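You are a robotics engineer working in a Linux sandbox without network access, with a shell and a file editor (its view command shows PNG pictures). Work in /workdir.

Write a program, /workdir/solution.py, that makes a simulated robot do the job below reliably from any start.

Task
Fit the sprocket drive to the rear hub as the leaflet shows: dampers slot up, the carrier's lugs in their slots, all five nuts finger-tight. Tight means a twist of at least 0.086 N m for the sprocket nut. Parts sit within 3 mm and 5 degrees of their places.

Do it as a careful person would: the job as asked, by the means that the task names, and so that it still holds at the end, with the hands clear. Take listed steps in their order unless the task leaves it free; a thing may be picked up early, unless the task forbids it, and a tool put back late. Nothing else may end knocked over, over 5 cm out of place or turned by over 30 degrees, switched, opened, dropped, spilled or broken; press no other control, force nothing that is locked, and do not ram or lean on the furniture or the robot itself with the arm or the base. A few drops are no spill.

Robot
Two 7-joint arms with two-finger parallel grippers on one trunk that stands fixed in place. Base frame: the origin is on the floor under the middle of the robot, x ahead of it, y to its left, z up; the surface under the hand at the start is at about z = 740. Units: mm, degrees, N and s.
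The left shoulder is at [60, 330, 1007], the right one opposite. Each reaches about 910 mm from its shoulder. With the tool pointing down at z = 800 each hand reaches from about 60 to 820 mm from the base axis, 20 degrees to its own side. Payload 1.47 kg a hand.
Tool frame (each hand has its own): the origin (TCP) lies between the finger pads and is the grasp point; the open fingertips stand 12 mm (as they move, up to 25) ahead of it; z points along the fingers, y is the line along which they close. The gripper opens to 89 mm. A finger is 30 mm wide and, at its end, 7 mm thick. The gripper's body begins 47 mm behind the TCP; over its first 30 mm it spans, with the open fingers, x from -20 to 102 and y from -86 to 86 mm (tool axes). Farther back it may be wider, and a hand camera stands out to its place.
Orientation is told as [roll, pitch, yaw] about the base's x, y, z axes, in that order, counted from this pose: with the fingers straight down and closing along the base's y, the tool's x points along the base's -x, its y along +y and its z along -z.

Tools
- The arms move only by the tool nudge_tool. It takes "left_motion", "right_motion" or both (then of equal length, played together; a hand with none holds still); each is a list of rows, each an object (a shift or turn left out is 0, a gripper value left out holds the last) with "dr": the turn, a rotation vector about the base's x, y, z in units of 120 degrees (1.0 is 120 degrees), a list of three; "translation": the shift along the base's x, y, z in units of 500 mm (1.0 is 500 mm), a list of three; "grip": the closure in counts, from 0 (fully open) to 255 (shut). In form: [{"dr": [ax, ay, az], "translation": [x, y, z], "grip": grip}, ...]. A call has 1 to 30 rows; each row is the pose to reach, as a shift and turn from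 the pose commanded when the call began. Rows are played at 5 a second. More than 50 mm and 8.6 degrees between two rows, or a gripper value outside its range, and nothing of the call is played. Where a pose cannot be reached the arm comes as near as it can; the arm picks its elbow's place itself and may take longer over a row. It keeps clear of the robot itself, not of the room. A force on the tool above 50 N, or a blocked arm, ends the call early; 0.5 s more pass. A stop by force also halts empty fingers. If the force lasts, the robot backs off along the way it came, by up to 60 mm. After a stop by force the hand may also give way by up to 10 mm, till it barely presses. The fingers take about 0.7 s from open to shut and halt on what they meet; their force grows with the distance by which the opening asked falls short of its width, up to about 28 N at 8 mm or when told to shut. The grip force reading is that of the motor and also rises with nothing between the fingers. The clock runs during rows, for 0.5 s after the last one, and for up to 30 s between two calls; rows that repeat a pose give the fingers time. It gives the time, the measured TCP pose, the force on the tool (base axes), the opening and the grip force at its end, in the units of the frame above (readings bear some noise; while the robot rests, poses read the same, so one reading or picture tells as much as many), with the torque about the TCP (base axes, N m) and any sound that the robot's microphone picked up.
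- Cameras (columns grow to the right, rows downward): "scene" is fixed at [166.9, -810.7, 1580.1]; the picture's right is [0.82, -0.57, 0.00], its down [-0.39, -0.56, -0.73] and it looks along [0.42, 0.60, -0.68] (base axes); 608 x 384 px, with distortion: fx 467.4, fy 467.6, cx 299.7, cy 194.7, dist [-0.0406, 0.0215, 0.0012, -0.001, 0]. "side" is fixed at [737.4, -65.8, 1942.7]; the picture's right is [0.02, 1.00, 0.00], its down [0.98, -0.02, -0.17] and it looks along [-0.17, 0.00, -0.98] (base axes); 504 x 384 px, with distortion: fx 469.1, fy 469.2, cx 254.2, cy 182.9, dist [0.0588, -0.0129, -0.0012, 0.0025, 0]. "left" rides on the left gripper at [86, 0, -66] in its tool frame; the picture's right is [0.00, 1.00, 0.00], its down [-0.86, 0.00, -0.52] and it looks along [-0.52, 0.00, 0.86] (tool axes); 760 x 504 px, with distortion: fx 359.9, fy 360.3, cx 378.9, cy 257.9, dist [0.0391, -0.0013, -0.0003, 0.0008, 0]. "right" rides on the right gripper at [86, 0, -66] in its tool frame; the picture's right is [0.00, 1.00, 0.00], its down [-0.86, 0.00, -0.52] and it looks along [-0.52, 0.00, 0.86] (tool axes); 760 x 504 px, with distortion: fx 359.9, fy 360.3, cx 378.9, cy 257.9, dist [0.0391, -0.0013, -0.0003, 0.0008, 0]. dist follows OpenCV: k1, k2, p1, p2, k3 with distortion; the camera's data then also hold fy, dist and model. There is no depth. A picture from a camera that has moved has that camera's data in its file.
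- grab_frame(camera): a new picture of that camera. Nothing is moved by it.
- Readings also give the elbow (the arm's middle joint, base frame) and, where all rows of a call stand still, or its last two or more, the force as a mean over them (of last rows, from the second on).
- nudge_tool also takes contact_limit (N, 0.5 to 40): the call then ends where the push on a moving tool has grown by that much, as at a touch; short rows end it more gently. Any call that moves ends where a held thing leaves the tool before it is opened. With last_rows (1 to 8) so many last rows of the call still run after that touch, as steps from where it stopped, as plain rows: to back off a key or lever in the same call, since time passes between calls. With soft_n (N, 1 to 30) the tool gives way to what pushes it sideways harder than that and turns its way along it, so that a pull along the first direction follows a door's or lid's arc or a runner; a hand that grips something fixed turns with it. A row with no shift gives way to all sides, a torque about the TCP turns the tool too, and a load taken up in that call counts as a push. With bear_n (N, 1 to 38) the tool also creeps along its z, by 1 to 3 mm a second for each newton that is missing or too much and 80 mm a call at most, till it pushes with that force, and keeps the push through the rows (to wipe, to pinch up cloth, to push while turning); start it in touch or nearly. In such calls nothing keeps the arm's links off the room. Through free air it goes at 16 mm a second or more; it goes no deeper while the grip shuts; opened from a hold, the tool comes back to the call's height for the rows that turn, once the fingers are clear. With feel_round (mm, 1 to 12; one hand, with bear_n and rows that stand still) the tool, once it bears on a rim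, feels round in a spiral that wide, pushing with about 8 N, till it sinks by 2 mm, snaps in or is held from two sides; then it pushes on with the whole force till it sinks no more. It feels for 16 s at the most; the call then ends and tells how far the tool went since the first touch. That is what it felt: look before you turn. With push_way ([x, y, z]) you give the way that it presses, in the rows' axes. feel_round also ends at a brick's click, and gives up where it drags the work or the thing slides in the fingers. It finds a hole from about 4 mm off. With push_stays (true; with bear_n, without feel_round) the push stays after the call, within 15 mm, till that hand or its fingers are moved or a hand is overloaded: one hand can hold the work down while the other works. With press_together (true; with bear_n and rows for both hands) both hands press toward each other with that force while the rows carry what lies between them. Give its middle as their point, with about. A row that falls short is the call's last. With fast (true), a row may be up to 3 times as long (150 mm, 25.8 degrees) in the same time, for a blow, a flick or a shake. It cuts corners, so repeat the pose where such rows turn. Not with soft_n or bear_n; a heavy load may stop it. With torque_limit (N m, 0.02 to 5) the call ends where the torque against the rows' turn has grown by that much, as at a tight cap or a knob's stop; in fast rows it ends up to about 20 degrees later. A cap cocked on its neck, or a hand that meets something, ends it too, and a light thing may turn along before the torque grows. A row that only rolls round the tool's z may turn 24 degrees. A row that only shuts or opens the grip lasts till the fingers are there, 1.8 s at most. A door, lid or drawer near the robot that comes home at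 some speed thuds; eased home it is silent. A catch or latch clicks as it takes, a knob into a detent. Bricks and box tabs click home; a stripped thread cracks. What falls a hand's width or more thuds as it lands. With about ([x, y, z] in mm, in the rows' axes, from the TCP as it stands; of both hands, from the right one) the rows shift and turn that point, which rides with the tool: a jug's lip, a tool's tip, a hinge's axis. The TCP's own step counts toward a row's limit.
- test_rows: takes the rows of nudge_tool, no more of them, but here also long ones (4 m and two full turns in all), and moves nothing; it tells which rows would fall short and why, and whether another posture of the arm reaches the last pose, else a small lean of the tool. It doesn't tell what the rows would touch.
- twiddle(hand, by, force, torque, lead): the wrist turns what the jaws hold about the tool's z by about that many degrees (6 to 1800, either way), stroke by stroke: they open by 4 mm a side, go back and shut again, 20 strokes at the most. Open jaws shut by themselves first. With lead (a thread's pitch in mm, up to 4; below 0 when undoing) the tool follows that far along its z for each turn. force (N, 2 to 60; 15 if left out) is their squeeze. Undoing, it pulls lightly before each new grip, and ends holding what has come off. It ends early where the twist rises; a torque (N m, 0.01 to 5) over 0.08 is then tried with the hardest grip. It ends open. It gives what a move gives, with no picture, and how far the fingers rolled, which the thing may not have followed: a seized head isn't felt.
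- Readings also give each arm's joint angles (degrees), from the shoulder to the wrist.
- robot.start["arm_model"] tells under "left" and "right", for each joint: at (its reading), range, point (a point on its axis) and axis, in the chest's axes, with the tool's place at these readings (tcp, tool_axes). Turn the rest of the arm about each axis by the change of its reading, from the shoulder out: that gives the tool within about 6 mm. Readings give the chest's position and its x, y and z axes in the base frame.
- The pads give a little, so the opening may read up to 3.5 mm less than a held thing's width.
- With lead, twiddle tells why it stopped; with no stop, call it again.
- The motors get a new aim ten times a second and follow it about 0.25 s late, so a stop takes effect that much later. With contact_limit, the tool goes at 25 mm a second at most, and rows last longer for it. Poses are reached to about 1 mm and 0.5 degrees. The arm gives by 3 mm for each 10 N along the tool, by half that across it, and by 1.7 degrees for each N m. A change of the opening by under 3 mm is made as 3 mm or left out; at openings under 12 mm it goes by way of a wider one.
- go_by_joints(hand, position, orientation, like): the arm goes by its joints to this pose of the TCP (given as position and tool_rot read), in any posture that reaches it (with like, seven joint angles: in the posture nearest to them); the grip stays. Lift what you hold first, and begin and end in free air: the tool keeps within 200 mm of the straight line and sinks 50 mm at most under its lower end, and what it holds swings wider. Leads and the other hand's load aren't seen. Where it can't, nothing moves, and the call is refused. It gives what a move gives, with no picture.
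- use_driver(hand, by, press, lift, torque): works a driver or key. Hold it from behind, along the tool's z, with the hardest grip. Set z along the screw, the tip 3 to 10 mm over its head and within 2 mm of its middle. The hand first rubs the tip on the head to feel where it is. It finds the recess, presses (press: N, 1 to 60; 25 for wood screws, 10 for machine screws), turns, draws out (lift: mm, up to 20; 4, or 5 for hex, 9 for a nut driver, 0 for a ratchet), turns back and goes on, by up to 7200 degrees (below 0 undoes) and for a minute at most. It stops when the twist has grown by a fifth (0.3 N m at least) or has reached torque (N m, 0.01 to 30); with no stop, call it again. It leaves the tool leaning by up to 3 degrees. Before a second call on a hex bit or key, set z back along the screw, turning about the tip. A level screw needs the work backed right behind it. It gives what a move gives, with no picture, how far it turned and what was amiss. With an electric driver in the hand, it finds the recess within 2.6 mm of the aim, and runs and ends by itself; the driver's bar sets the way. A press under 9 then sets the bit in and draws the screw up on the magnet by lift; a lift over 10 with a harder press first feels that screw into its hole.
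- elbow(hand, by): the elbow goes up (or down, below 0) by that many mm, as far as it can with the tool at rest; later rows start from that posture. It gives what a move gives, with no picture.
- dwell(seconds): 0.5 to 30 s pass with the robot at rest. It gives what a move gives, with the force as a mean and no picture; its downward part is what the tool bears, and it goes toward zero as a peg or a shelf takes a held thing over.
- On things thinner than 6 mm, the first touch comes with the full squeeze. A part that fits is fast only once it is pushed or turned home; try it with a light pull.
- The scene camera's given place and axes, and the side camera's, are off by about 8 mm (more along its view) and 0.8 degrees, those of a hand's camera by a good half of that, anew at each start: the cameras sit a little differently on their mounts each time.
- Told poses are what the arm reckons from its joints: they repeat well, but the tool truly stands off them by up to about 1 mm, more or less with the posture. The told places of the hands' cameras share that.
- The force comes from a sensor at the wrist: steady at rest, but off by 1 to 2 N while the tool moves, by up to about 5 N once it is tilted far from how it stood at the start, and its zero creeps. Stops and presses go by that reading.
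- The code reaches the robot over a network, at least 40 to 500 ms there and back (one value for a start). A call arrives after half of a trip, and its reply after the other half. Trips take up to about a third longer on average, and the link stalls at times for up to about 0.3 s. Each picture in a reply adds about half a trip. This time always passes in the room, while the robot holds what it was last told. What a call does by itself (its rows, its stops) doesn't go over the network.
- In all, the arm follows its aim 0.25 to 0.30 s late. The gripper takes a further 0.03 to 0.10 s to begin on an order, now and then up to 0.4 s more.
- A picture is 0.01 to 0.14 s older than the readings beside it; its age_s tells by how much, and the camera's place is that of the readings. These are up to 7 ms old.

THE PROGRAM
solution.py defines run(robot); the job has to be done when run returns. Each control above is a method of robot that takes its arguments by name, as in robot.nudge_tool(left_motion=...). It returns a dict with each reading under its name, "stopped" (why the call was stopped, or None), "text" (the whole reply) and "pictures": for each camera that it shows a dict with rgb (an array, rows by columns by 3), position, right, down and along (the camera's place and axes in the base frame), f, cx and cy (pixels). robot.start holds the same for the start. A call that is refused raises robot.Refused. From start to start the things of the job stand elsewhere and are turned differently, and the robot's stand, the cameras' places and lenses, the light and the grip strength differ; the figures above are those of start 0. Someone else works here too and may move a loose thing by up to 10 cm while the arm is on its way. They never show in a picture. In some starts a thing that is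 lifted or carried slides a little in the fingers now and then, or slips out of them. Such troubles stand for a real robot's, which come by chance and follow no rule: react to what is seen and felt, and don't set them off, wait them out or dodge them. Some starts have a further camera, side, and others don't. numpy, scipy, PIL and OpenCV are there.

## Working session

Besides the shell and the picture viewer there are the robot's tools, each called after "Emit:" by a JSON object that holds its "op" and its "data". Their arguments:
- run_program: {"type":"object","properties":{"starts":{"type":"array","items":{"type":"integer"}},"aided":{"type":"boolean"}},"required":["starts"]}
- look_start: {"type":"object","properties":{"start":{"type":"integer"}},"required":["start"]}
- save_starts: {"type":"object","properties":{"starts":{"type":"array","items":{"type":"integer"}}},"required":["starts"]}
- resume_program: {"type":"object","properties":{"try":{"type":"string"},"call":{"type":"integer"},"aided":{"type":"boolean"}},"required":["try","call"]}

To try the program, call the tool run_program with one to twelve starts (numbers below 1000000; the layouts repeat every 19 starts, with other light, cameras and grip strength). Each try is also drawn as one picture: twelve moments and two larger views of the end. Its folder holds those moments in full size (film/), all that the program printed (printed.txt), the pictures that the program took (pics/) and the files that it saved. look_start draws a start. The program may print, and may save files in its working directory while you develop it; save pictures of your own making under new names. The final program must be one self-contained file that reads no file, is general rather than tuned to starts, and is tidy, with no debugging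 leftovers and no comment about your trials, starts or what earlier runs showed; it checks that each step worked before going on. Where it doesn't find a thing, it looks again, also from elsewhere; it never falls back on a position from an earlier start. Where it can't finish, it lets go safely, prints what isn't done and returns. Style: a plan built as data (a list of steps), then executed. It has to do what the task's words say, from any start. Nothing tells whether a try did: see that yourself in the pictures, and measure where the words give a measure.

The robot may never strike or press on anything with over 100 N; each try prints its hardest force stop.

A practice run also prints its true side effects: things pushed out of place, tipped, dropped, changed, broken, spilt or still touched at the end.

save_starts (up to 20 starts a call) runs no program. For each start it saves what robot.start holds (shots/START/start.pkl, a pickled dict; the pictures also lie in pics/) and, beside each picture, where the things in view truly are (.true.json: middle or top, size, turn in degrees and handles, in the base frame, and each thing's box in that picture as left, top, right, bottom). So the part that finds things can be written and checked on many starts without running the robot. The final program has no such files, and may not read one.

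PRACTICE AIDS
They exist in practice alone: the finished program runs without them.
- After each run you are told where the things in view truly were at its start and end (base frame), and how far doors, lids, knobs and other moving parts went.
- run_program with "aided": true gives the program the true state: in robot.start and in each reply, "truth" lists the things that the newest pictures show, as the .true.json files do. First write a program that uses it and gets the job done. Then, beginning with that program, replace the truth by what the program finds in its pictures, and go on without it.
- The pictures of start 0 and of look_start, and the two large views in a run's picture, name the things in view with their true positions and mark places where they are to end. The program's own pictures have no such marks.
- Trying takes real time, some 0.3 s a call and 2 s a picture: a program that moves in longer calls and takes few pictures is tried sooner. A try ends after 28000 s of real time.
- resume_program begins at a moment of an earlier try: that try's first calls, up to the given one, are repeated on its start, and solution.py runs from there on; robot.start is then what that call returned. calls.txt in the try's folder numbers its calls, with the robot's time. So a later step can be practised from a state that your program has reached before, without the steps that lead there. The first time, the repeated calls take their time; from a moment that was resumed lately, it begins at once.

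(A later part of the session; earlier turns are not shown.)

```bash
cd /workdir && cat src/a_geometry.py src/b_shapes.py src/c_parts.py
```

```text
"""Fits the sprocket drive to the rear hub: five dampers, the carrier, the sprocket, five nuts and the collar.

The parts are found by laying models of their edges on the hand cameras' pictures. PLAN, at the end, lists the
steps. Each checks its result by sight or by feel, and is done again if a part was moved or has slipped.
Units: mm, degrees, N and N m.
"""
import copy
import itertools
import math
from collections import namedtuple
from dataclasses import dataclass
from functools import cached_property, lru_cache

import cv2
import numpy as np
from scipy import ndimage
from scipy.spatial import KDTree
from scipy.spatial.transform import Rotation

HANDS = ("left", "right")
TABLE_Z = 740.0
UP = np.array([0.0, 0.0, 1.0])
ORIGIN = np.zeros(3)
FINGERS_DOWN = np.diag([-1.0, 1.0, -1.0])
FIFTHS = 72.0 * np.arange(5)

POCKET_RADIUS = 47.5
STUD_RADIUS = 55.0
DAMPER_SEAT, CARRIER_SEAT = -21.7, -15.8                    # undersides, from the hub's rim
SPROCKET_SEAT, NUT_SEAT, CARRIER_TOP = 23.8, 30.8, 40.8     # from the ends of the carrier's lugs
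THREAD_PITCH = 1.5
NUT_FLATS = 17.2
LEAST_TORQUE, FULL_TORQUE = 0.14, 0.2                       # N m; 0.086 counts as tight


# ---------------------------------------------------------------- poses (4 x 4)

def turn(vector):
    return Rotation.from_rotvec(np.asarray(vector, float), degrees=True).as_matrix()


def turn_between(a, b):
    """The rotation vector, in degrees, that takes pose a's axes to pose b's."""
    return Rotation.from_matrix(b[:3, :3] @ a[:3, :3].T).as_rotvec(degrees=True)


def offset(a, b):
    """The shift and the turn from pose a to pose b."""
    return np.r_[b[:3, 3] - a[:3, 3], turn_between(a, b)]


def pose(at=(0, 0, 0), yaw=0.0, axes=None):
    result = np.eye(4)
    c, s = math.cos(math.radians(yaw)), math.sin(math.radians(yaw))
    result[:3, :3] = [[c, -s, 0], [s, c, 0], [0, 0, 1]] if axes is None else axes
    result[:3, 3] = at
    return result


def inverse(frame):
    return pose(-frame[:3, 3] @ frame[:3, :3], axes=frame[:3, :3].T)


def apply(frame, points):
    return np.asarray(points, float) @ frame[:3, :3].T + frame[:3, 3]


def moved(frame, shift=(0, 0, 0), rotation=None):
    """The pose shifted, and turned about its own origin, in the outer axes."""
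    axes = frame[:3, :3] if rotation is None else turn(rotation) @ frame[:3, :3]
    return pose(frame[:3, 3] + shift, axes=axes)


def raised(frame, height):
    return moved(frame, height * UP)


def at_height(frame, z):
    return raised(frame, z - frame[2, 3])


def hand_pose(at, yaw, lean=(0, 0, 0)):
    return pose(at, axes=turn(lean) @ turn(yaw * UP) @ FINGERS_DOWN)


def yaw_and_lean(tool):
    axis = np.cross(UP, -tool[:3, 2])
    lean = axis / max(length(axis), 1e-9) * math.degrees(math.atan2(length(axis), -tool[2, 2]))
    return yaw_of(turn(-lean) @ tool[:3, :3] @ FINGERS_DOWN), lean


def yaw_of(frame):
    return math.degrees(math.atan2(frame[1, 0], frame[0, 0]))


def tilt_of(frame):
    return math.degrees(math.acos(np.clip(frame[2, 2], -1, 1)))


def wrap(angle, period=360.0):
    return (angle + period / 2) % period - period / 2


def polar(radius, angle, z=0.0):
    a = np.radians(angle)
    return np.stack(np.broadcast_arrays(radius * np.cos(a), radius * np.sin(a), z), -1).astype(float)


def length(vector):
    return float(np.linalg.norm(vector))


def apart(a, b):
    """The level distance between two poses."""
    return length(a[:2, 3] - b[:2, 3])


# ---------------------------------------------------------------- shapes of the parts

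def arc(radius, z, start=0.0, end=360.0, centre=(0, 0, 0), spacing=2.5):
    count = max(2, round(math.radians(end - start) * radius / spacing))
    angles = start + (end - start) * (np.arange(count) + 0.5) / count
    return np.hstack([polar(radius, angles, z) + centre, polar(1.0, angles + 90)])


def line(a, b, spacing=2.0):
    a, b = np.asarray(a, float), np.asarray(b, float)
    count = max(2, round(length(b - a) / spacing))
    points = a + np.outer((np.arange(count) + 0.5) / count, b - a)
    return np.hstack([points, np.tile((b - a) / length(b - a), (count, 1))])


def repeated(curve, angles):
    return np.vstack([(curve.reshape(-1, 3) @ turn(a * UP).T).reshape(-1, 6) for a in angles])


def folded(points, period, phase=0.0):
    """Radius, and the coordinates in the nearest of the sectors that repeat round z."""
    radius = np.hypot(points[..., 0], points[..., 1])
    angle = np.radians(wrap(np.degrees(np.arctan2(points[..., 1], points[..., 0])) - phase, period))
    return radius, radius * np.cos(angle), np.abs(radius * np.sin(angle)), points[..., 2]


class Shape:
    """A part's edges (points with tangents), its upright cylinders and its solid."""

    STEPS = np.r_[1.2, 2.0, np.arange(3.0, 30, 2.0), np.arange(30.0, 150, 5.0)]

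    def __init__(self, curves, posts, solid):
        self.curves, self.posts, self.solid = curves, posts, solid
        self.points = np.vstack([ORIGIN, np.vstack(curves)[::2, :3]])
        self.extent = np.linalg.norm(self.points, axis=1).max() + 20

    def edges(self, eye):
        """All edges, with the cylinders' outlines as they appear from the eye."""
        curves = list(self.curves)
        for centre, radius, low, high in self.posts:
            way = (eye - centre)[:2]
            heading = math.degrees(math.atan2(way[1], way[0]))
            spread = math.degrees(math.acos(min(1.0, radius / max(length(way), 1e-6))))
            for side in (-spread, spread):
                foot = centre + polar(radius, heading + side)
                curves.append(line(foot + low * UP, foot + high * UP))
        return np.vstack(curves)

    def hides(self, points, eye):
        """Which of the points lie behind the solid."""
        rays = eye - points
        rays /= np.linalg.norm(rays, axis=1, keepdims=True)
        nearest = -np.sum(points * rays, axis=1)
        chord = self.extent ** 2 - np.sum(points ** 2, axis=1) + nearest ** 2
        hidden = chord > 0
        if hidden.any():
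            steps = np.maximum(0, nearest[hidden] - np.sqrt(chord[hidden]))[:, None] + self.STEPS
            hidden[hidden] = self.solid(points[hidden, None] + steps[..., None] * rays[hidden, None]).any(axis=1)
        return hidden


def mirrored(*curves):
    return [np.vstack([curve, curve * [1, -1, 1, 1, -1, 1]]) for curve in curves]


def tip_length(opening):
    """How far the fingertips stand ahead of the TCP; they swing on 55 mm links."""
    return math.sqrt(55.0 ** 2 - (opening / 2 - 9.5) ** 2) - 30.4


@lru_cache
def finger_shape(opening, margin=-1.0):
    """Both fingers in the tool's frame, their solid grown by the margin."""
    y, z = opening / 2, tip_length(opening) - 1.5

    def solid(p):
        out, back = np.abs(p[..., 1]) - y, z - p[..., 2]
        thickness = np.where(back > 12.7 - margin, 13 + np.maximum(0, back - 30), 7.6)
        return (np.abs(p[..., 0]) < 15 + margin) & (out > -margin) & (back > -margin) & (out < thickness + margin)

    return Shape(mirrored(line([15.3, y + 1, z], [15.3, y + 6.6, z], 1),
                          line([15.3, y + 7.6, z - 1], [15.3, y + 7.6, z - 10.7]),
                          line([15.3, y + 8.6, z - 12.7], [15.3, y + 11.9, z - 12.7], 1),
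                          line([15.3, y + 12.9, z - 13.7], [15.3, y + 12.9, z - 30]),
                          line([12, y, z], [-12, y, z]),
                          line([-14, y, z - 2], [-14, y, z - 25])), [], solid)


def hub_shape():
    """The origin lies on the axle, level with the rim; x runs along a rib."""
    def solid(p):
        r, _, y, z = folded(p, 72)
        walls = (r < 29) | ((r > 66.3) & (r < 71.7)) | ((y < 2.3) & (r < 70))
        return z < np.select([r < 8.1, walls, r < 70, r < 87], [45.7, -1.8, -24, -27.3], -np.inf)

    rib = mirrored(line([32, 1.5, -0.3], [64, 1.5, -0.3], 3), line([32, 3.1, -2], [64, 3.1, -2], 3))
    ribs = repeated(np.vstack(rib), FIFTHS)
    return Shape([arc(71.7, 0), arc(66.1, 0), arc(29, -0.3), ribs, arc(87.9, -26.1), arc(5.5, 48.1, spacing=1.5)],
                 [(ORIGIN, 8.3, 5, 40)], solid)


def damper_shape():
    """The origin lies under the slot's middle; x runs along the slot, to the round side."""
    axle = np.array([-POCKET_RADIUS, 0, 0])

    def solid(p):
        x, y, z = p[..., 0] + POCKET_RADIUS, np.abs(p[..., 1]), p[..., 2]
        wedges = (x > 30.8) & (y > 6.2) & (x * x + y * y < 62.6 ** 2) & (y < 0.735 * x - 5.2) & (z < 20.1)
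        return (z > 0.3) & (wedges | ((np.abs(x - 48) < 9.7) & (y < 7) & (z < 3.7)))

    curves = [line([x, 0, z], [x, 5, z], 0.7) for x in (-9.5, 10.5) for z in (0, 4)]     # the web under the slot
    curves += [line([-17, 5.9, 0], [-9.5, 5.9, 0]), line([10.5, 5.9, 0], [15.1, 5.9, 0]),
               line([-17, 5.9, 20.4], [15.1, 5.9, 20.4])]
    for z, grown in ((0, 0.3), (20.4, 0)):
        corners = axle + [polar(62.9 + grown, 5.4, z), [30.5 - grown, 5.9, z],
                          [30.5 - grown, 17.6 + grown / 2, z], polar(62.9 + grown, 32.8 + grown, z)]
        curves += [line(*corners[1:3]), line(*corners[2:]), arc(62.9 + grown, z, 5.4, 32.8, axle, 2)]
    return Shape(mirrored(*curves, *[line(corner - 2 * UP, corner - 19 * UP) for corner in corners]), [], solid)


def carrier_shape():
    """The origin lies on the axis, level with the lugs' ends; x points to a lug, between two studs."""
    def solid(p):
        r, x, y, z = folded(p, 72, 36)
        return z < np.select([r < 8.8, r < 24.7, np.hypot(x - STUD_RADIUS, y) < 4.6, r < 70.5],
                             [0, 40.8 - np.maximum(0, r - 22), 39.3, 22.9], -np.inf)

    studs = polar(STUD_RADIUS, FIFTHS + 36)
    return Shape([arc(70.8, 23.3), arc(17.9, 41.2, spacing=1.5), arc(8.8, 41.2, spacing=1.5),
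                  np.vstack([arc(3.9, 40.7, centre=stud, spacing=1.5) for stud in studs])],
                 [(stud, 4.9, 25.3, 38.7) for stud in studs] + [(ORIGIN, 24.9, 25.3, 37)], solid)


def sprocket_shape():
    """The origin lies in the middle of the underside; x points through a window."""
    def solid(p):
        r, _, y, z = folded(p, 72, 36)
        return (z > 0) & (z < 6.6) & (r > 25.7) & (r < 99) & ~((r > 61.6) & (r < 85.9) & (y > 16.5))

    fifth = np.vstack([arc(61.9, 7, 15.7, 56.3), arc(85.6, 7, 11.3, 60.7),
                       *mirrored(line(polar(61.9, 15.7, 7), polar(85.6, 11.3, 7))),
                       arc(5.2, 7, centre=(STUD_RADIUS, 0, 0), spacing=1.5)])
    tooth = mirrored(line(polar(97, 2.9, 7), polar(103, 1.0, 7), 4))[0]
    return Shape([arc(25.4, 7), repeated(fifth, FIFTHS + 36), repeated(tooth, np.arange(4.5, 360, 9))], [], solid)


def nut_shape():
    """The origin lies in the middle of the flange's underside; x points to a flat."""
    def solid(p):
        r, x, _, z = folded(p, 60)
        return (r > 5.7) & (z > 0.2) & (((x < 8.2) & (z < 9.9)) | ((r < 10.6) & (z < 0.9)))

    corners = repeated(line([9.8, 0, 3], [9.8, 0, 9.5], 0.8), np.arange(30, 360, 60))
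    flats = repeated(line(polar(9.9, 0, 10.2), polar(9.9, 60, 10.2), 1.5), np.arange(30, 360, 60))
    return Shape([arc(10.9, 0.5, spacing=1), *(arc(5.4, z, spacing=1) for z in (0, 10.6)), flats, corners], [], solid)


def collar_shape():
    def solid(p):
        r, z = np.hypot(p[..., 0], p[..., 1]), p[..., 2]
        return (r > 9.1) & (r < 13.7) & (z > 0.3) & (z < 15.7)

    return Shape([arc(r, z, spacing=1.5) for r in (14, 8.8) for z in (0, 16)], [(ORIGIN, 14, 1, 15)], solid)


Grasp = namedtuple("Grasp", "tool width opening cost")      # tool: its pose in the part's frame
Pinch = namedtuple("Pinch", "yaws x width opening")         # opposite sides of a part, on which pads can bear


def grasps(yaws, tips, width, opening, radius=0.0, places=(0,), cost=0.0):
    """Grasps from above, with the fingertips at that height on the part."""
    return [Grasp(pose(yaw=place) @ hand_pose([radius, 0, tips + tip_length(width)], yaw), width, opening, cost)
            for place in places for yaw in yaws]


@dataclass(eq=False)
class Kind:
    name: str
    shape: Shape
    radius: float
    face: float             # the height of its widest face
    period: float = 72.0    # the turn after which it looks the same
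    rest: float = 0.0       # how far over the table it lies
    count: int = 1
    least_fit: float = 0.57
    tilts: tuple = (0,)     # the turns about its y in which it can come to rest, the handier first
    grasps: list = ()       # those by which it can be mounted
    pinches: list = ()      # for getting it out of a tight place, or turning it over

    @property
    def big(self):
        return self.radius > 50

    @property
    def round(self):
        return self.period <= 60

    def tipped(self, tilt):
        """Its pose when it stands over the origin, turned about its y."""
        frame = pose(axes=turn([0, tilt, 0]))
        x, _, z = apply(frame, self.shape.points).T
        return moved(frame, [-x.mean(), 0, -z.min()]) if tilt else frame

    def turned(self, poses):
        """The poses at every yaw about the origin that makes a difference."""
        return [pose(yaw=yaw) @ frame for frame in poses
                for yaw in np.arange(0, self.period if abs(frame[2, 2]) > 0.999 else 360, min(15, 300 / self.radius))]


HUB = Kind("hub", hub_shape(), radius=94, face=-28, rest=114.7, least_fit=0.45)
DAMPER = Kind("damper", damper_shape(), radius=35, face=18, period=360, count=5, least_fit=0.4, tilts=(0, -90, 90, 180),
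              grasps=grasps((90, -90), 15, 31.7, 48, radius=-0.8),
              pinches=[Pinch((90, -90), -0.8, 31.7, 44), Pinch((0, 180), 5.4, 67, 82)])
CARRIER = Kind("carrier", carrier_shape(), radius=71, face=22, grasps=grasps(range(0, 360, 36), 26, 50, 64))
SPROCKET = Kind("sprocket", sprocket_shape(), radius=104, face=6, rest=18,
                grasps=[*grasps((90, -90), -1.9, 37.2, 51, radius=40.8, places=FIFTHS),
                        *grasps((90, -90), 1.6, 37.2, 51, radius=40.8, places=FIFTHS, cost=20)])
NUT = Kind("nut", nut_shape(), radius=11, face=7, period=60, count=5, tilts=(0, 105, 180),
           grasps=grasps(range(0, 360, 60), 2.5, NUT_FLATS, 32), pinches=[Pinch(range(0, 360, 15), 0, 19.6, 30)])
COLLAR = Kind("collar", collar_shape(), radius=14, face=13, period=1, tilts=(0, 90),
              grasps=grasps(range(0, 360, 15), 4, 28, 40), pinches=[Pinch(range(0, 360, 15), 0, 28, 38)])
LOOSE_KINDS = (SPROCKET, CARRIER, DAMPER, NUT, COLLAR)
```

```bash
cd /workdir && cat src/d_views.py src/e_finding.py
```

```text
# ---------------------------------------------------------------- pictures

class View:
    """A hand camera's picture; mount is the camera's pose on the tool, shared by the hand's views."""

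    def __init__(self, picture, mount, tool, opening):
        self.mount, self.tool, self.opening = mount, tool, opening
        self.focal = np.array([picture["f"], picture.get("fy", picture["f"])], float)
        self.middle = np.array([picture["cx"], picture["cy"]], float)
        self.dist = np.array(picture.get("dist", np.zeros(5)), float)
        self.smooth = cv2.GaussianBlur(np.asarray(picture["rgb"], np.float32), (0, 0), 0.7)
        self.grain = float(np.median(np.linalg.norm(cv2.Sobel(self.smooth, -1, 1, 0), axis=2))) / 8

    @property
    def camera(self):
        return self.tool @ self.mount

    def screens(self, shape):
        """What of the hand itself may hide the shape."""
        return [] if shape is finger_shape(self.opening) else [(finger_shape(self.opening, 2.0), self.tool)]

    def in_hand(self):
        """The same view with the tool's frame in place of the base's."""
        view = copy.copy(self)
        view.tool = pose()
        return view

    def project(self, points):
        local = apply(inverse(self.camera), points)
        depth = np.maximum(local[..., 2], 1.0)
        x, y = np.clip(local[..., 0] / depth, -2, 2), np.clip(local[..., 1] / depth, -2, 2)
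        k1, k2, p1, p2, k3 = self.dist
        r2 = np.minimum(x * x + y * y, 2.2)
        gain = 1 + r2 * (k1 + r2 * (k2 + r2 * k3))
        bent = np.stack([x * gain + 2 * p1 * x * y + p2 * (r2 + 2 * x * x),
                         y * gain + 2 * p2 * x * y + p1 * (r2 + 2 * y * y)], -1)
        return bent * self.focal + self.middle

    def sees(self, points, covers):
        """Which of the points lie in the picture and behind none of the covers, each a (shape, pose)."""
        pixels = self.project(points)
        seen = ((pixels > 4) & (pixels < np.array(self.smooth.shape[1::-1]) - 5)).all(axis=-1)
        for shape, frame in covers:
            back = inverse(frame)
            seen[seen] = ~shape.hides(apply(back, points[seen]), apply(back, self.camera[:3, 3]))
        return seen

    def steepness(self, point):
        """From 0 to 1, how steeply the camera looks down on the point."""
        ray = self.camera[:3, 3] - point
        return ray[2] / length(ray)

    def clarity(self, slope, brightness):
        """From 0 to 1, how far an edge of that slope stands out from the picture's grain."""
        contrast = slope / (2.2 * self.grain + 0.03 * brightness)
        return contrast ** 2 / (1 + contrast ** 2)

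    @cached_property
    def edge_maps(self):
        """For each of eight directions of the normal, how near each pixel lies to a clear edge."""
        right, down = (cv2.Sobel(self.smooth, -1, *order) / 8 for order in ((1, 0), (0, 1)))
        normals = polar(1.0, 22.5 * np.arange(8))[:, :2].tolist()
        slopes = [np.sqrt(cv2.transform((x * right + y * down) ** 2, np.ones((1, 3)))) for x, y in normals]
        brightness, maps = self.smooth.mean(axis=2), []
        for k, (x, y) in enumerate(normals):
            across = cv2.line(np.zeros((3, 3), np.uint8), (1 - round(x), 1 - round(y)), (1 + round(x), 1 + round(y)), 1)
            crest = (slopes[k] >= cv2.dilate(slopes[k], across)) & (slopes[k] > 2 * slopes[k - 4])
            strength = crest * self.clarity(slopes[k], brightness)
            spread = [share * cv2.dilate(strength, cv2.getStructuringElement(cv2.MORPH_ELLIPSE, (size, size)))
                      for size, share in ((1, 255), (3, 220), (5, 130), (7, 50))]
            maps.append(np.pad(np.max(spread, axis=0)[1:-1, 1:-1].astype(np.uint8), 1))
        return np.array(maps)

    @cached_property
    def table_likeness(self):
        """For each pixel, from 0 to 1, how much it has the green of the table, in light or shade."""
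        red, green, blue = np.log(self.smooth + 10).transpose(2, 0, 1)
        excess = np.minimum(green - 0.55 * red - 0.45 * blue, green - red)
        usual = np.median(np.r_[excess[excess > 0.09], 0.17])
        return np.clip(1 + (excess - usual + 0.03) / 0.08, 0, 1).astype(np.float32)

    @cached_property
    def blackness(self):
        """For each pixel, from 0 to 1, how much darker it is than the lit table, if it has another colour."""
        brightness = self.smooth.max(axis=2)
        lit = np.percentile(np.r_[brightness[self.table_likeness > 0.9], 150], 80)
        return (np.clip(2.5 - 3.3 * brightness / lit, 0, 1) * (1 - self.table_likeness)).astype(np.float32)


def sample(image, pixels):
    grid = np.asarray(pixels, np.float32)
    flat = grid.reshape(-1, grid.shape[-2], 2)
    values = cv2.remap(image, flat, None, cv2.INTER_LINEAR)
    return values.reshape(grid.shape[:-1] + image.shape[2:])


Edges = namedtuple("Edges", "points pixels normals index")


def visible_edges(view, shape, frame, others=()):
    """The shape's edge points that the view shows; others are (shape, pose) that may hide them."""
    edges = shape.edges(apply(inverse(frame), view.camera[:3, 3]))
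    points = apply(frame, edges[:, :3])
    pixels = view.project(points)
    along = view.project(points + 0.5 * edges[:, 3:] @ frame[:3, :3].T) - pixels
    size = np.linalg.norm(along, axis=1)
    keep = (size > 0.2 * np.median(size)) & view.sees(points, [(shape, frame), *view.screens(shape), *others])
    normals = along[keep][:, ::-1] * [1, -1] / size[keep, None]
    return Edges(points[keep], pixels[keep], normals, np.flatnonzero(keep))


def find_edges(view, edges, reach):
    """For each edge point, the offset along its normal to the picture's edge, and its strength."""
    steps = np.arange(-reach - 1, reach + 1.01, 0.5)
    across = edges.pixels[:, None] + steps[:, None] * edges.normals[:, None]
    beside = edges.normals[:, None, ::-1] * [1, -1]
    profile = sum(sample(view.smooth, across + k * beside) for k in (-1.2, 0, 1.2)) / 3
    slope = np.linalg.norm(profile[:, 2:] - profile[:, :-2], axis=2)
    before, here, after = slope[:, :-2], slope[:, 1:-1], slope[:, 2:]
    strength = view.clarity(here, profile[:, 2:-2].mean(axis=2)) * ((here >= before) & (here > after))
    best = np.argmax(strength * np.exp(-0.7 * (steps[2:-2] / reach) ** 2), axis=1)
    pick = (np.arange(len(best)), best)
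    bend = np.minimum(before[pick] - 2 * here[pick] + after[pick], -1e-6)
    fraction = np.clip(0.5 * (before[pick] - after[pick]) / bend, -0.5, 0.5)
    return steps[2:-2][best] + 0.5 * fraction, strength[pick]


def pixel_gradients(view, edges):
    """Pixels along each edge's normal for a millimetre along each base axis."""
    shifted = view.project(edges.points[:, None] + 0.2 * np.eye(3)) - edges.pixels[:, None]
    return np.einsum("nij,nj->ni", shifted, edges.normals) / 0.2


def grid(*spans):
    """All combinations of offsets; each span is (half width, step)."""
    axes = [np.arange(-half, half + step / 2, step) for half, step in spans]
    return np.stack(np.meshgrid(*axes, indexing="ij"), -1).reshape(-1, len(spans))


def match(shape, frame, views, shifts, others):
    """For each shift of the pose, roughly how well the shape's edges lie on those of the pictures."""
    total, count = np.zeros(len(shifts)), 20
    for view in views:
        edges = visible_edges(view, shape, frame, others)
        slopes = view.project(edges.points + np.eye(3)[:, None]) - edges.pixels
        columns, rows = (np.clip(edges.pixels[:, k] + 0.5 + shifts @ slopes[..., k], 0, size - 1).astype(int)
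                         for k, size in enumerate(view.smooth.shape[1::-1]))
        direction = np.round(np.degrees(np.arctan2(edges.normals[:, 1], edges.normals[:, 0])) / 22.5).astype(int) % 8
        total += view.edge_maps[direction, rows, columns].sum(axis=1)
        count += len(direction)
    return total / count


def edge_equations(view, shape, frame, others, reach):
    """Rows for the part's six freedoms, the camera's six, the edge's offset and its strength."""
    edges = visible_edges(view, shape, frame, others)
    if len(edges.index) < 3:
        return np.zeros((0, 14))
    slopes, camera = pixel_gradients(view, edges), view.camera
    return np.column_stack([slopes, np.radians(np.cross(edges.points - frame[:3, 3], slopes)),
                            -slopes @ camera[:3, :3],
                            -np.radians(np.cross(edges.points - camera[:3, 3], slopes)) @ camera[:3, :3],
                            *find_edges(view, edges, reach)])


def solve_edges(matrix, offsets, strength, spread, expected, reach):
    """Least squares that discounts stray edges; also gives the share of edges that then fit."""
    prior = 1 / (np.asarray(spread, float) + 1e-4) ** 2
    change = np.zeros(len(prior))
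    for _ in range(8):
        weights = strength / (1 + ((offsets - matrix @ change) / max(0.7, reach / 3)) ** 2) ** 2
        change = np.linalg.solve(matrix.T @ (matrix * weights[:, None]) + np.diag(prior),
                                 matrix.T @ (weights * offsets) + prior * expected)
    return change, float(np.sum(strength * (np.abs(offsets - matrix @ change) < 1.2)) / max(len(offsets), 30))


def refine(shape, frame, views, spread, others):
    """The pose that lays the shape's edges on the pictures' and its fit; spread says how free it is."""
    guess = frame
    for reach in (6, 5, 4, 3, 2.5, 2.5):
        rows = np.vstack([edge_equations(view, shape, frame, others, reach) for view in views])
        change, fit = solve_edges(rows[:, :6], rows[:, 12], rows[:, 13], spread, offset(frame, guess), reach)
        frame = moved(frame, change[:3], change[3:])
    return frame, fit


def search(shape, guesses, views, shifts, others=()):
    """A few unlike poses, each one of the guesses shifted, that match the pictures best."""
    scores, starts = np.array([match(shape, guess, views, shifts, others) for guess in guesses]), []
    while len(starts) < 5 and scores.max() >= 0:
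        i, j = np.unravel_index(scores.argmax(), scores.shape)
        starts.append(moved(guesses[i], shifts[j]))
        alike = [np.sum(guess[:3, :3] * guesses[i][:3, :3]) > 2.9 for guess in guesses]
        scores[np.ix_(alike, np.linalg.norm(shifts - shifts[j], axis=1) < 3.5)] = -1
    return starts


def best_fit(shape, starts, views, spread, others=()):
    return max((refine(shape, start, views, spread, others) for start in starts), key=lambda result: result[1])


def mount_roughly(views):
    """Shifts the camera's mount till the fingers stand where the pictures show them."""
    mount, shape, views = views[0].mount, finger_shape(views[0].opening), [view.in_hand() for view in views]
    starts = search(shape, [pose()], views, grid((8, 1), (8, 1), (15, 1.5)) @ mount[:3, :3].T)
    mount[:] = inverse(best_fit(shape, starts, views, (3, 3, 3, 0, 0, 0))[0]) @ mount


def mount_exactly(views, hub):
    """Fits the camera's mount and the hub's pose together; gives that pose and its fit."""
    mount = views[0].mount
    for reach in (9, 7, 6, 5, 4, 3, 2.5, 2, 2):
        on_hub = np.vstack([edge_equations(view, HUB.shape, hub, [], reach) for view in views])
        on_hand = np.vstack([edge_equations(view, finger_shape(view.opening), view.tool, [], reach) for view in views])
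        on_hand[:, :6] = 0
        rows = np.vstack([on_hub[::2], on_hand])
        spread = (5, 5, 3, 0, 0, 3, 3, 3, 3, 0.3, 0.3, 0.3)
        change, fit = solve_edges(rows[:, :12], rows[:, 12], rows[:, 13], spread, 0.0, reach)
        hub = moved(hub, change[:3], change[3:6])
        mount[:] = mount @ pose(change[6:9], axes=turn(change[9:]))
    return hub, fit


# ---------------------------------------------------------------- finding things

CELL = 2.0
CELLS = grid((400, CELL), (900, CELL)).reshape(401, 901, 2) + [580.0, 0.0]
LYING, ASKEW = (4, 4, 0, 0, 0, 15), (4, 4, 6, 15, 15, 15)

VOXEL = 4.0
ATTITUDES = Rotation.random(5000, 0).as_matrix()

# A place to look at, how likely it is, the poses that a part may have there, and how far off it may be.
Clue = namedtuple("Clue", "spot score poses span depth", defaults=[0])


@dataclass(eq=False)
class Part:
    kind: Kind
    frame: np.ndarray
    fit: float = 1.0
    score: float = 1.0

    @property
    def cover(self):
        return self.kind.shape, self.frame

    @property
    def outline(self):
        return apply(self.frame, self.kind.shape.points)

    def distance(self, other):
        return length(self.outline.mean(axis=0) - other.outline.mean(axis=0))

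    @property
    def certainty(self):
        """Above 0 where the pictures do show the part; a weak clue calls for a better fit."""
        return self.fit - self.kind.least_fit - (0 if self.kind.big else max(0.0, 0.8 - self.score))

    @property
    def clue(self):
        return Clue(pose(self.frame[:3, 3]), self.score, self.kind.turned([pose(axes=self.frame[:3, :3])]), 9)


def from_above(view, height):
    """The block of cells under the camera, and how like the table they look at that height over it."""
    eye = view.camera[:3, 3] - (TABLE_Z + height) * UP
    block = np.ix_(np.abs(CELLS[:, 0, 0] - eye[0]) < 1.2 * eye[2], np.abs(CELLS[0, :, 1] - eye[1]) < 1.2 * eye[2])
    return block, sample(view.table_likeness, view.project(np.insert(CELLS[block], 2, TABLE_Z + height, axis=2)))


def bare_table(views):
    """The cells where some view shows nothing but the table."""
    bare = np.zeros(CELLS.shape[:2], bool)
    for view in views:
        block, likeness = from_above(view, 0)
        bare[block] |= ndimage.binary_opening(cv2.blur(likeness, (3, 3)) > 0.6, iterations=3)
    return bare


@lru_cache
def template(kind, tilt, yaw):
    """Weights that reward a blob of the kind's outline with bare table round it."""
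    half = CELL * math.ceil((kind.radius + 14) / CELL)
    cells, back = grid((half, CELL), (half, CELL)), inverse(pose(yaw=yaw) @ kind.tipped(tilt))
    inside = np.any([kind.shape.solid(apply(back, np.insert(cells, 2, z, axis=1)))
                     for z in (range(1, 36, 2) if tilt else [kind.face])], axis=0)
    inside = inside.reshape(round(math.sqrt(len(cells))), -1)
    band = np.abs(CELL * ndimage.distance_transform_edt(~ndimage.binary_fill_holes(inside)) - 8) <= 4
    return (band / band.sum() - inside / inside.sum()).astype(np.float32)


def blobs(views, kind, dropped=False):
    """Clues to parts of this kind: the places where a view shows something of its size on the table."""
    tilts, clues = kind.tilts if dropped else (0,), []
    poses = kind.turned([*map(kind.tipped, tilts), *([pose(-kind.rest * UP)] if dropped and kind.rest else [])])
    templates = [template(kind, tilt, yaw) for tilt in tilts[:2]
                 for yaw in (range(0, 180, 15) if tilt or kind is DAMPER else [0])]
    least, span = (0.3, 24) if kind.big else (0.5, 15)
    for view in views:
        block, likeness = from_above(view, kind.rest + kind.face)
        best = np.max([cv2.filter2D(likeness, -1, weights) for weights in templates], axis=0)
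        peaks = (best == ndimage.maximum_filter(best, round(kind.radius))) & (best > least)
        for cell, score in zip(CELLS[block][peaks], best[peaks]):
            spot = pose([*cell, TABLE_Z + kind.rest])
            if exposure(view, Part(kind, spot), []):
                clues.append(Clue(spot, score, poses, span))
    return sorted(clues, key=lambda clue: -clue.score)


def lumps(views, kind, support, others):
    """Clues to a black part that lies anyhow on or beside the support: room that is black from all sides."""
    half, height = (VOXEL * math.ceil(size / VOXEL)
                    for size in (support.kind.radius + 60, (min(support.outline[:, 2].max(), 870) + 50 - TABLE_Z) / 2))
    points = grid((half, VOXEL), (half, VOXEL), (height, VOXEL)) + [*support.frame[:2, 3], TABLE_Z + height]
    side = round(2 * half / VOXEL) + 1
    views = sorted(views, key=lambda view: length(view.camera[:3, 3] - support.frame[:3, 3]))[:14]
    black = np.array([sample(view.blackness, view.project(points).reshape(side, -1, 2)).ravel() for view in views])
    some, volume = black.sum(axis=0) > 1.5, np.zeros((side, side, len(points) // side ** 2), np.float32)
    seen = np.array([view.sees(points[some], [*view.screens(kind.shape), *(other.cover for other in others)])
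                     for view in views])
    volume.flat[some] = ((black[:, some] * seen).sum(axis=0) / (seen.sum(axis=0) + 0.5)) ** 2

    body = grid(*[(kind.radius, kind.radius / 5)] * 3) + kind.radius / 10 * UP
    body = body[kind.shape.solid(body)]
    middle, shifts = body.mean(axis=0), grid(*[(3, 1)] * 3).astype(int)
    strides = np.array(volume.strides) // volume.itemsize
    density = ndimage.gaussian_filter(volume, (3.5, 3.5, 2), mode="constant")
    for peak in points[((density == ndimage.maximum_filter(density, 9)) & (density > 0.3)).ravel()]:
        cells = np.round(((body - middle) @ ATTITUDES + peak - points[0]) / VOXEL).astype(int) @ strides
        scores = np.array([volume.take(cells + shift, mode="clip").mean(axis=1) for shift in shifts @ strides])
        if scores.max() > 0.55:
            poses = [pose(VOXEL * shifts[scores[:, i].argmax()] - middle @ ATTITUDES[i], axes=ATTITUDES[i].T)
                     for i in np.argsort(-scores.max(axis=0))[:400]]
            yield Clue(pose(peak), 0.55, poses, 4.5, 6)


def exposure(view, part, others):
    """How steeply the view looks down on the part, from 0 to 1; 0 if it shows too little of it."""
    middle = apply(part.frame, part.kind.face * UP)
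    points = middle + polar(0.8 * part.kind.radius, np.arange(0, 360, 45))
    share = view.sees(points, [*view.screens(part.kind.shape), *(other.cover for other in others)]).mean()
    return view.steepness(middle) * share if share > 0.6 and view.steepness(middle) > 0.7 else 0.0


def examine(kind, clue, views, others, dropped):
    """The part that best fits near the clue, in the views that show that place best."""
    guesses = [clue.spot @ frame for frame in clue.poses]
    order = sorted(((exposure(view, Part(kind, guesses[0]), others), i) for i, view in enumerate(views)), reverse=True)
    views, covers = [views[i] for steepness, i in order[:3] if steepness > 0], [other.cover for other in others]
    if not views:
        return None
    starts = search(kind.shape, guesses, views, grid((clue.span, 1.5), (clue.span, 1.5), (clue.depth, 3)), covers)
    frame, fit = best_fit(kind.shape, starts, views, ASKEW if clue.depth else LYING, covers)
    if dropped and len(views) > 1:
        askew = best_fit(kind.shape, starts, views, ASKEW, covers)
        askew = best_fit(kind.shape, askew[:1], views, ASKEW, covers)
        frame, fit = askew if askew[1] > fit + (0 if clue.depth else 0.08) else (frame, fit)
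    part = Part(kind, frame, fit, clue.score)
    return part if any(exposure(view, part, others) for view in views) else None


def follow(part, views, others, dropped):
    """The part as the views now show it, as it was if they show it poorly, or None if it is gone."""
    new = examine(part.kind, part.clue, views, others, dropped)
    if new and new.certainty > 0:
        return new
    return part if not new or (new.fit > 0.3 and apart(new.frame, part.frame) < 4) else None


def find(kind, clues, views, others, wanted, dropped=False):
    """Up to so many parts of this kind, the surest first; others are parts that stand about."""
    tried, found = [], []
    for clue in clues:
        if all(length(offset(clue.spot, earlier)[:3]) > 0.4 * kind.radius for earlier in tried):
            part = examine(kind, clue, views, others, dropped)
            if part:
                tried.append(clue.spot)
                twins = [other for other in found if part.distance(other) < 10 + kind.radius / 2]
                if (part.certainty > max([0] + [twin.certainty for twin in twins])
                        and all(part.distance(other) > 16 for other in others if not other.kind.big)):
                    found = [other for other in found if other not in twins] + [part]
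        if len(tried) >= (45 if dropped else 25) or sum(part.certainty > 0.15 for part in found) >= wanted:
            break
    return sorted(found, key=lambda part: -part.certainty)[:wanted]
```

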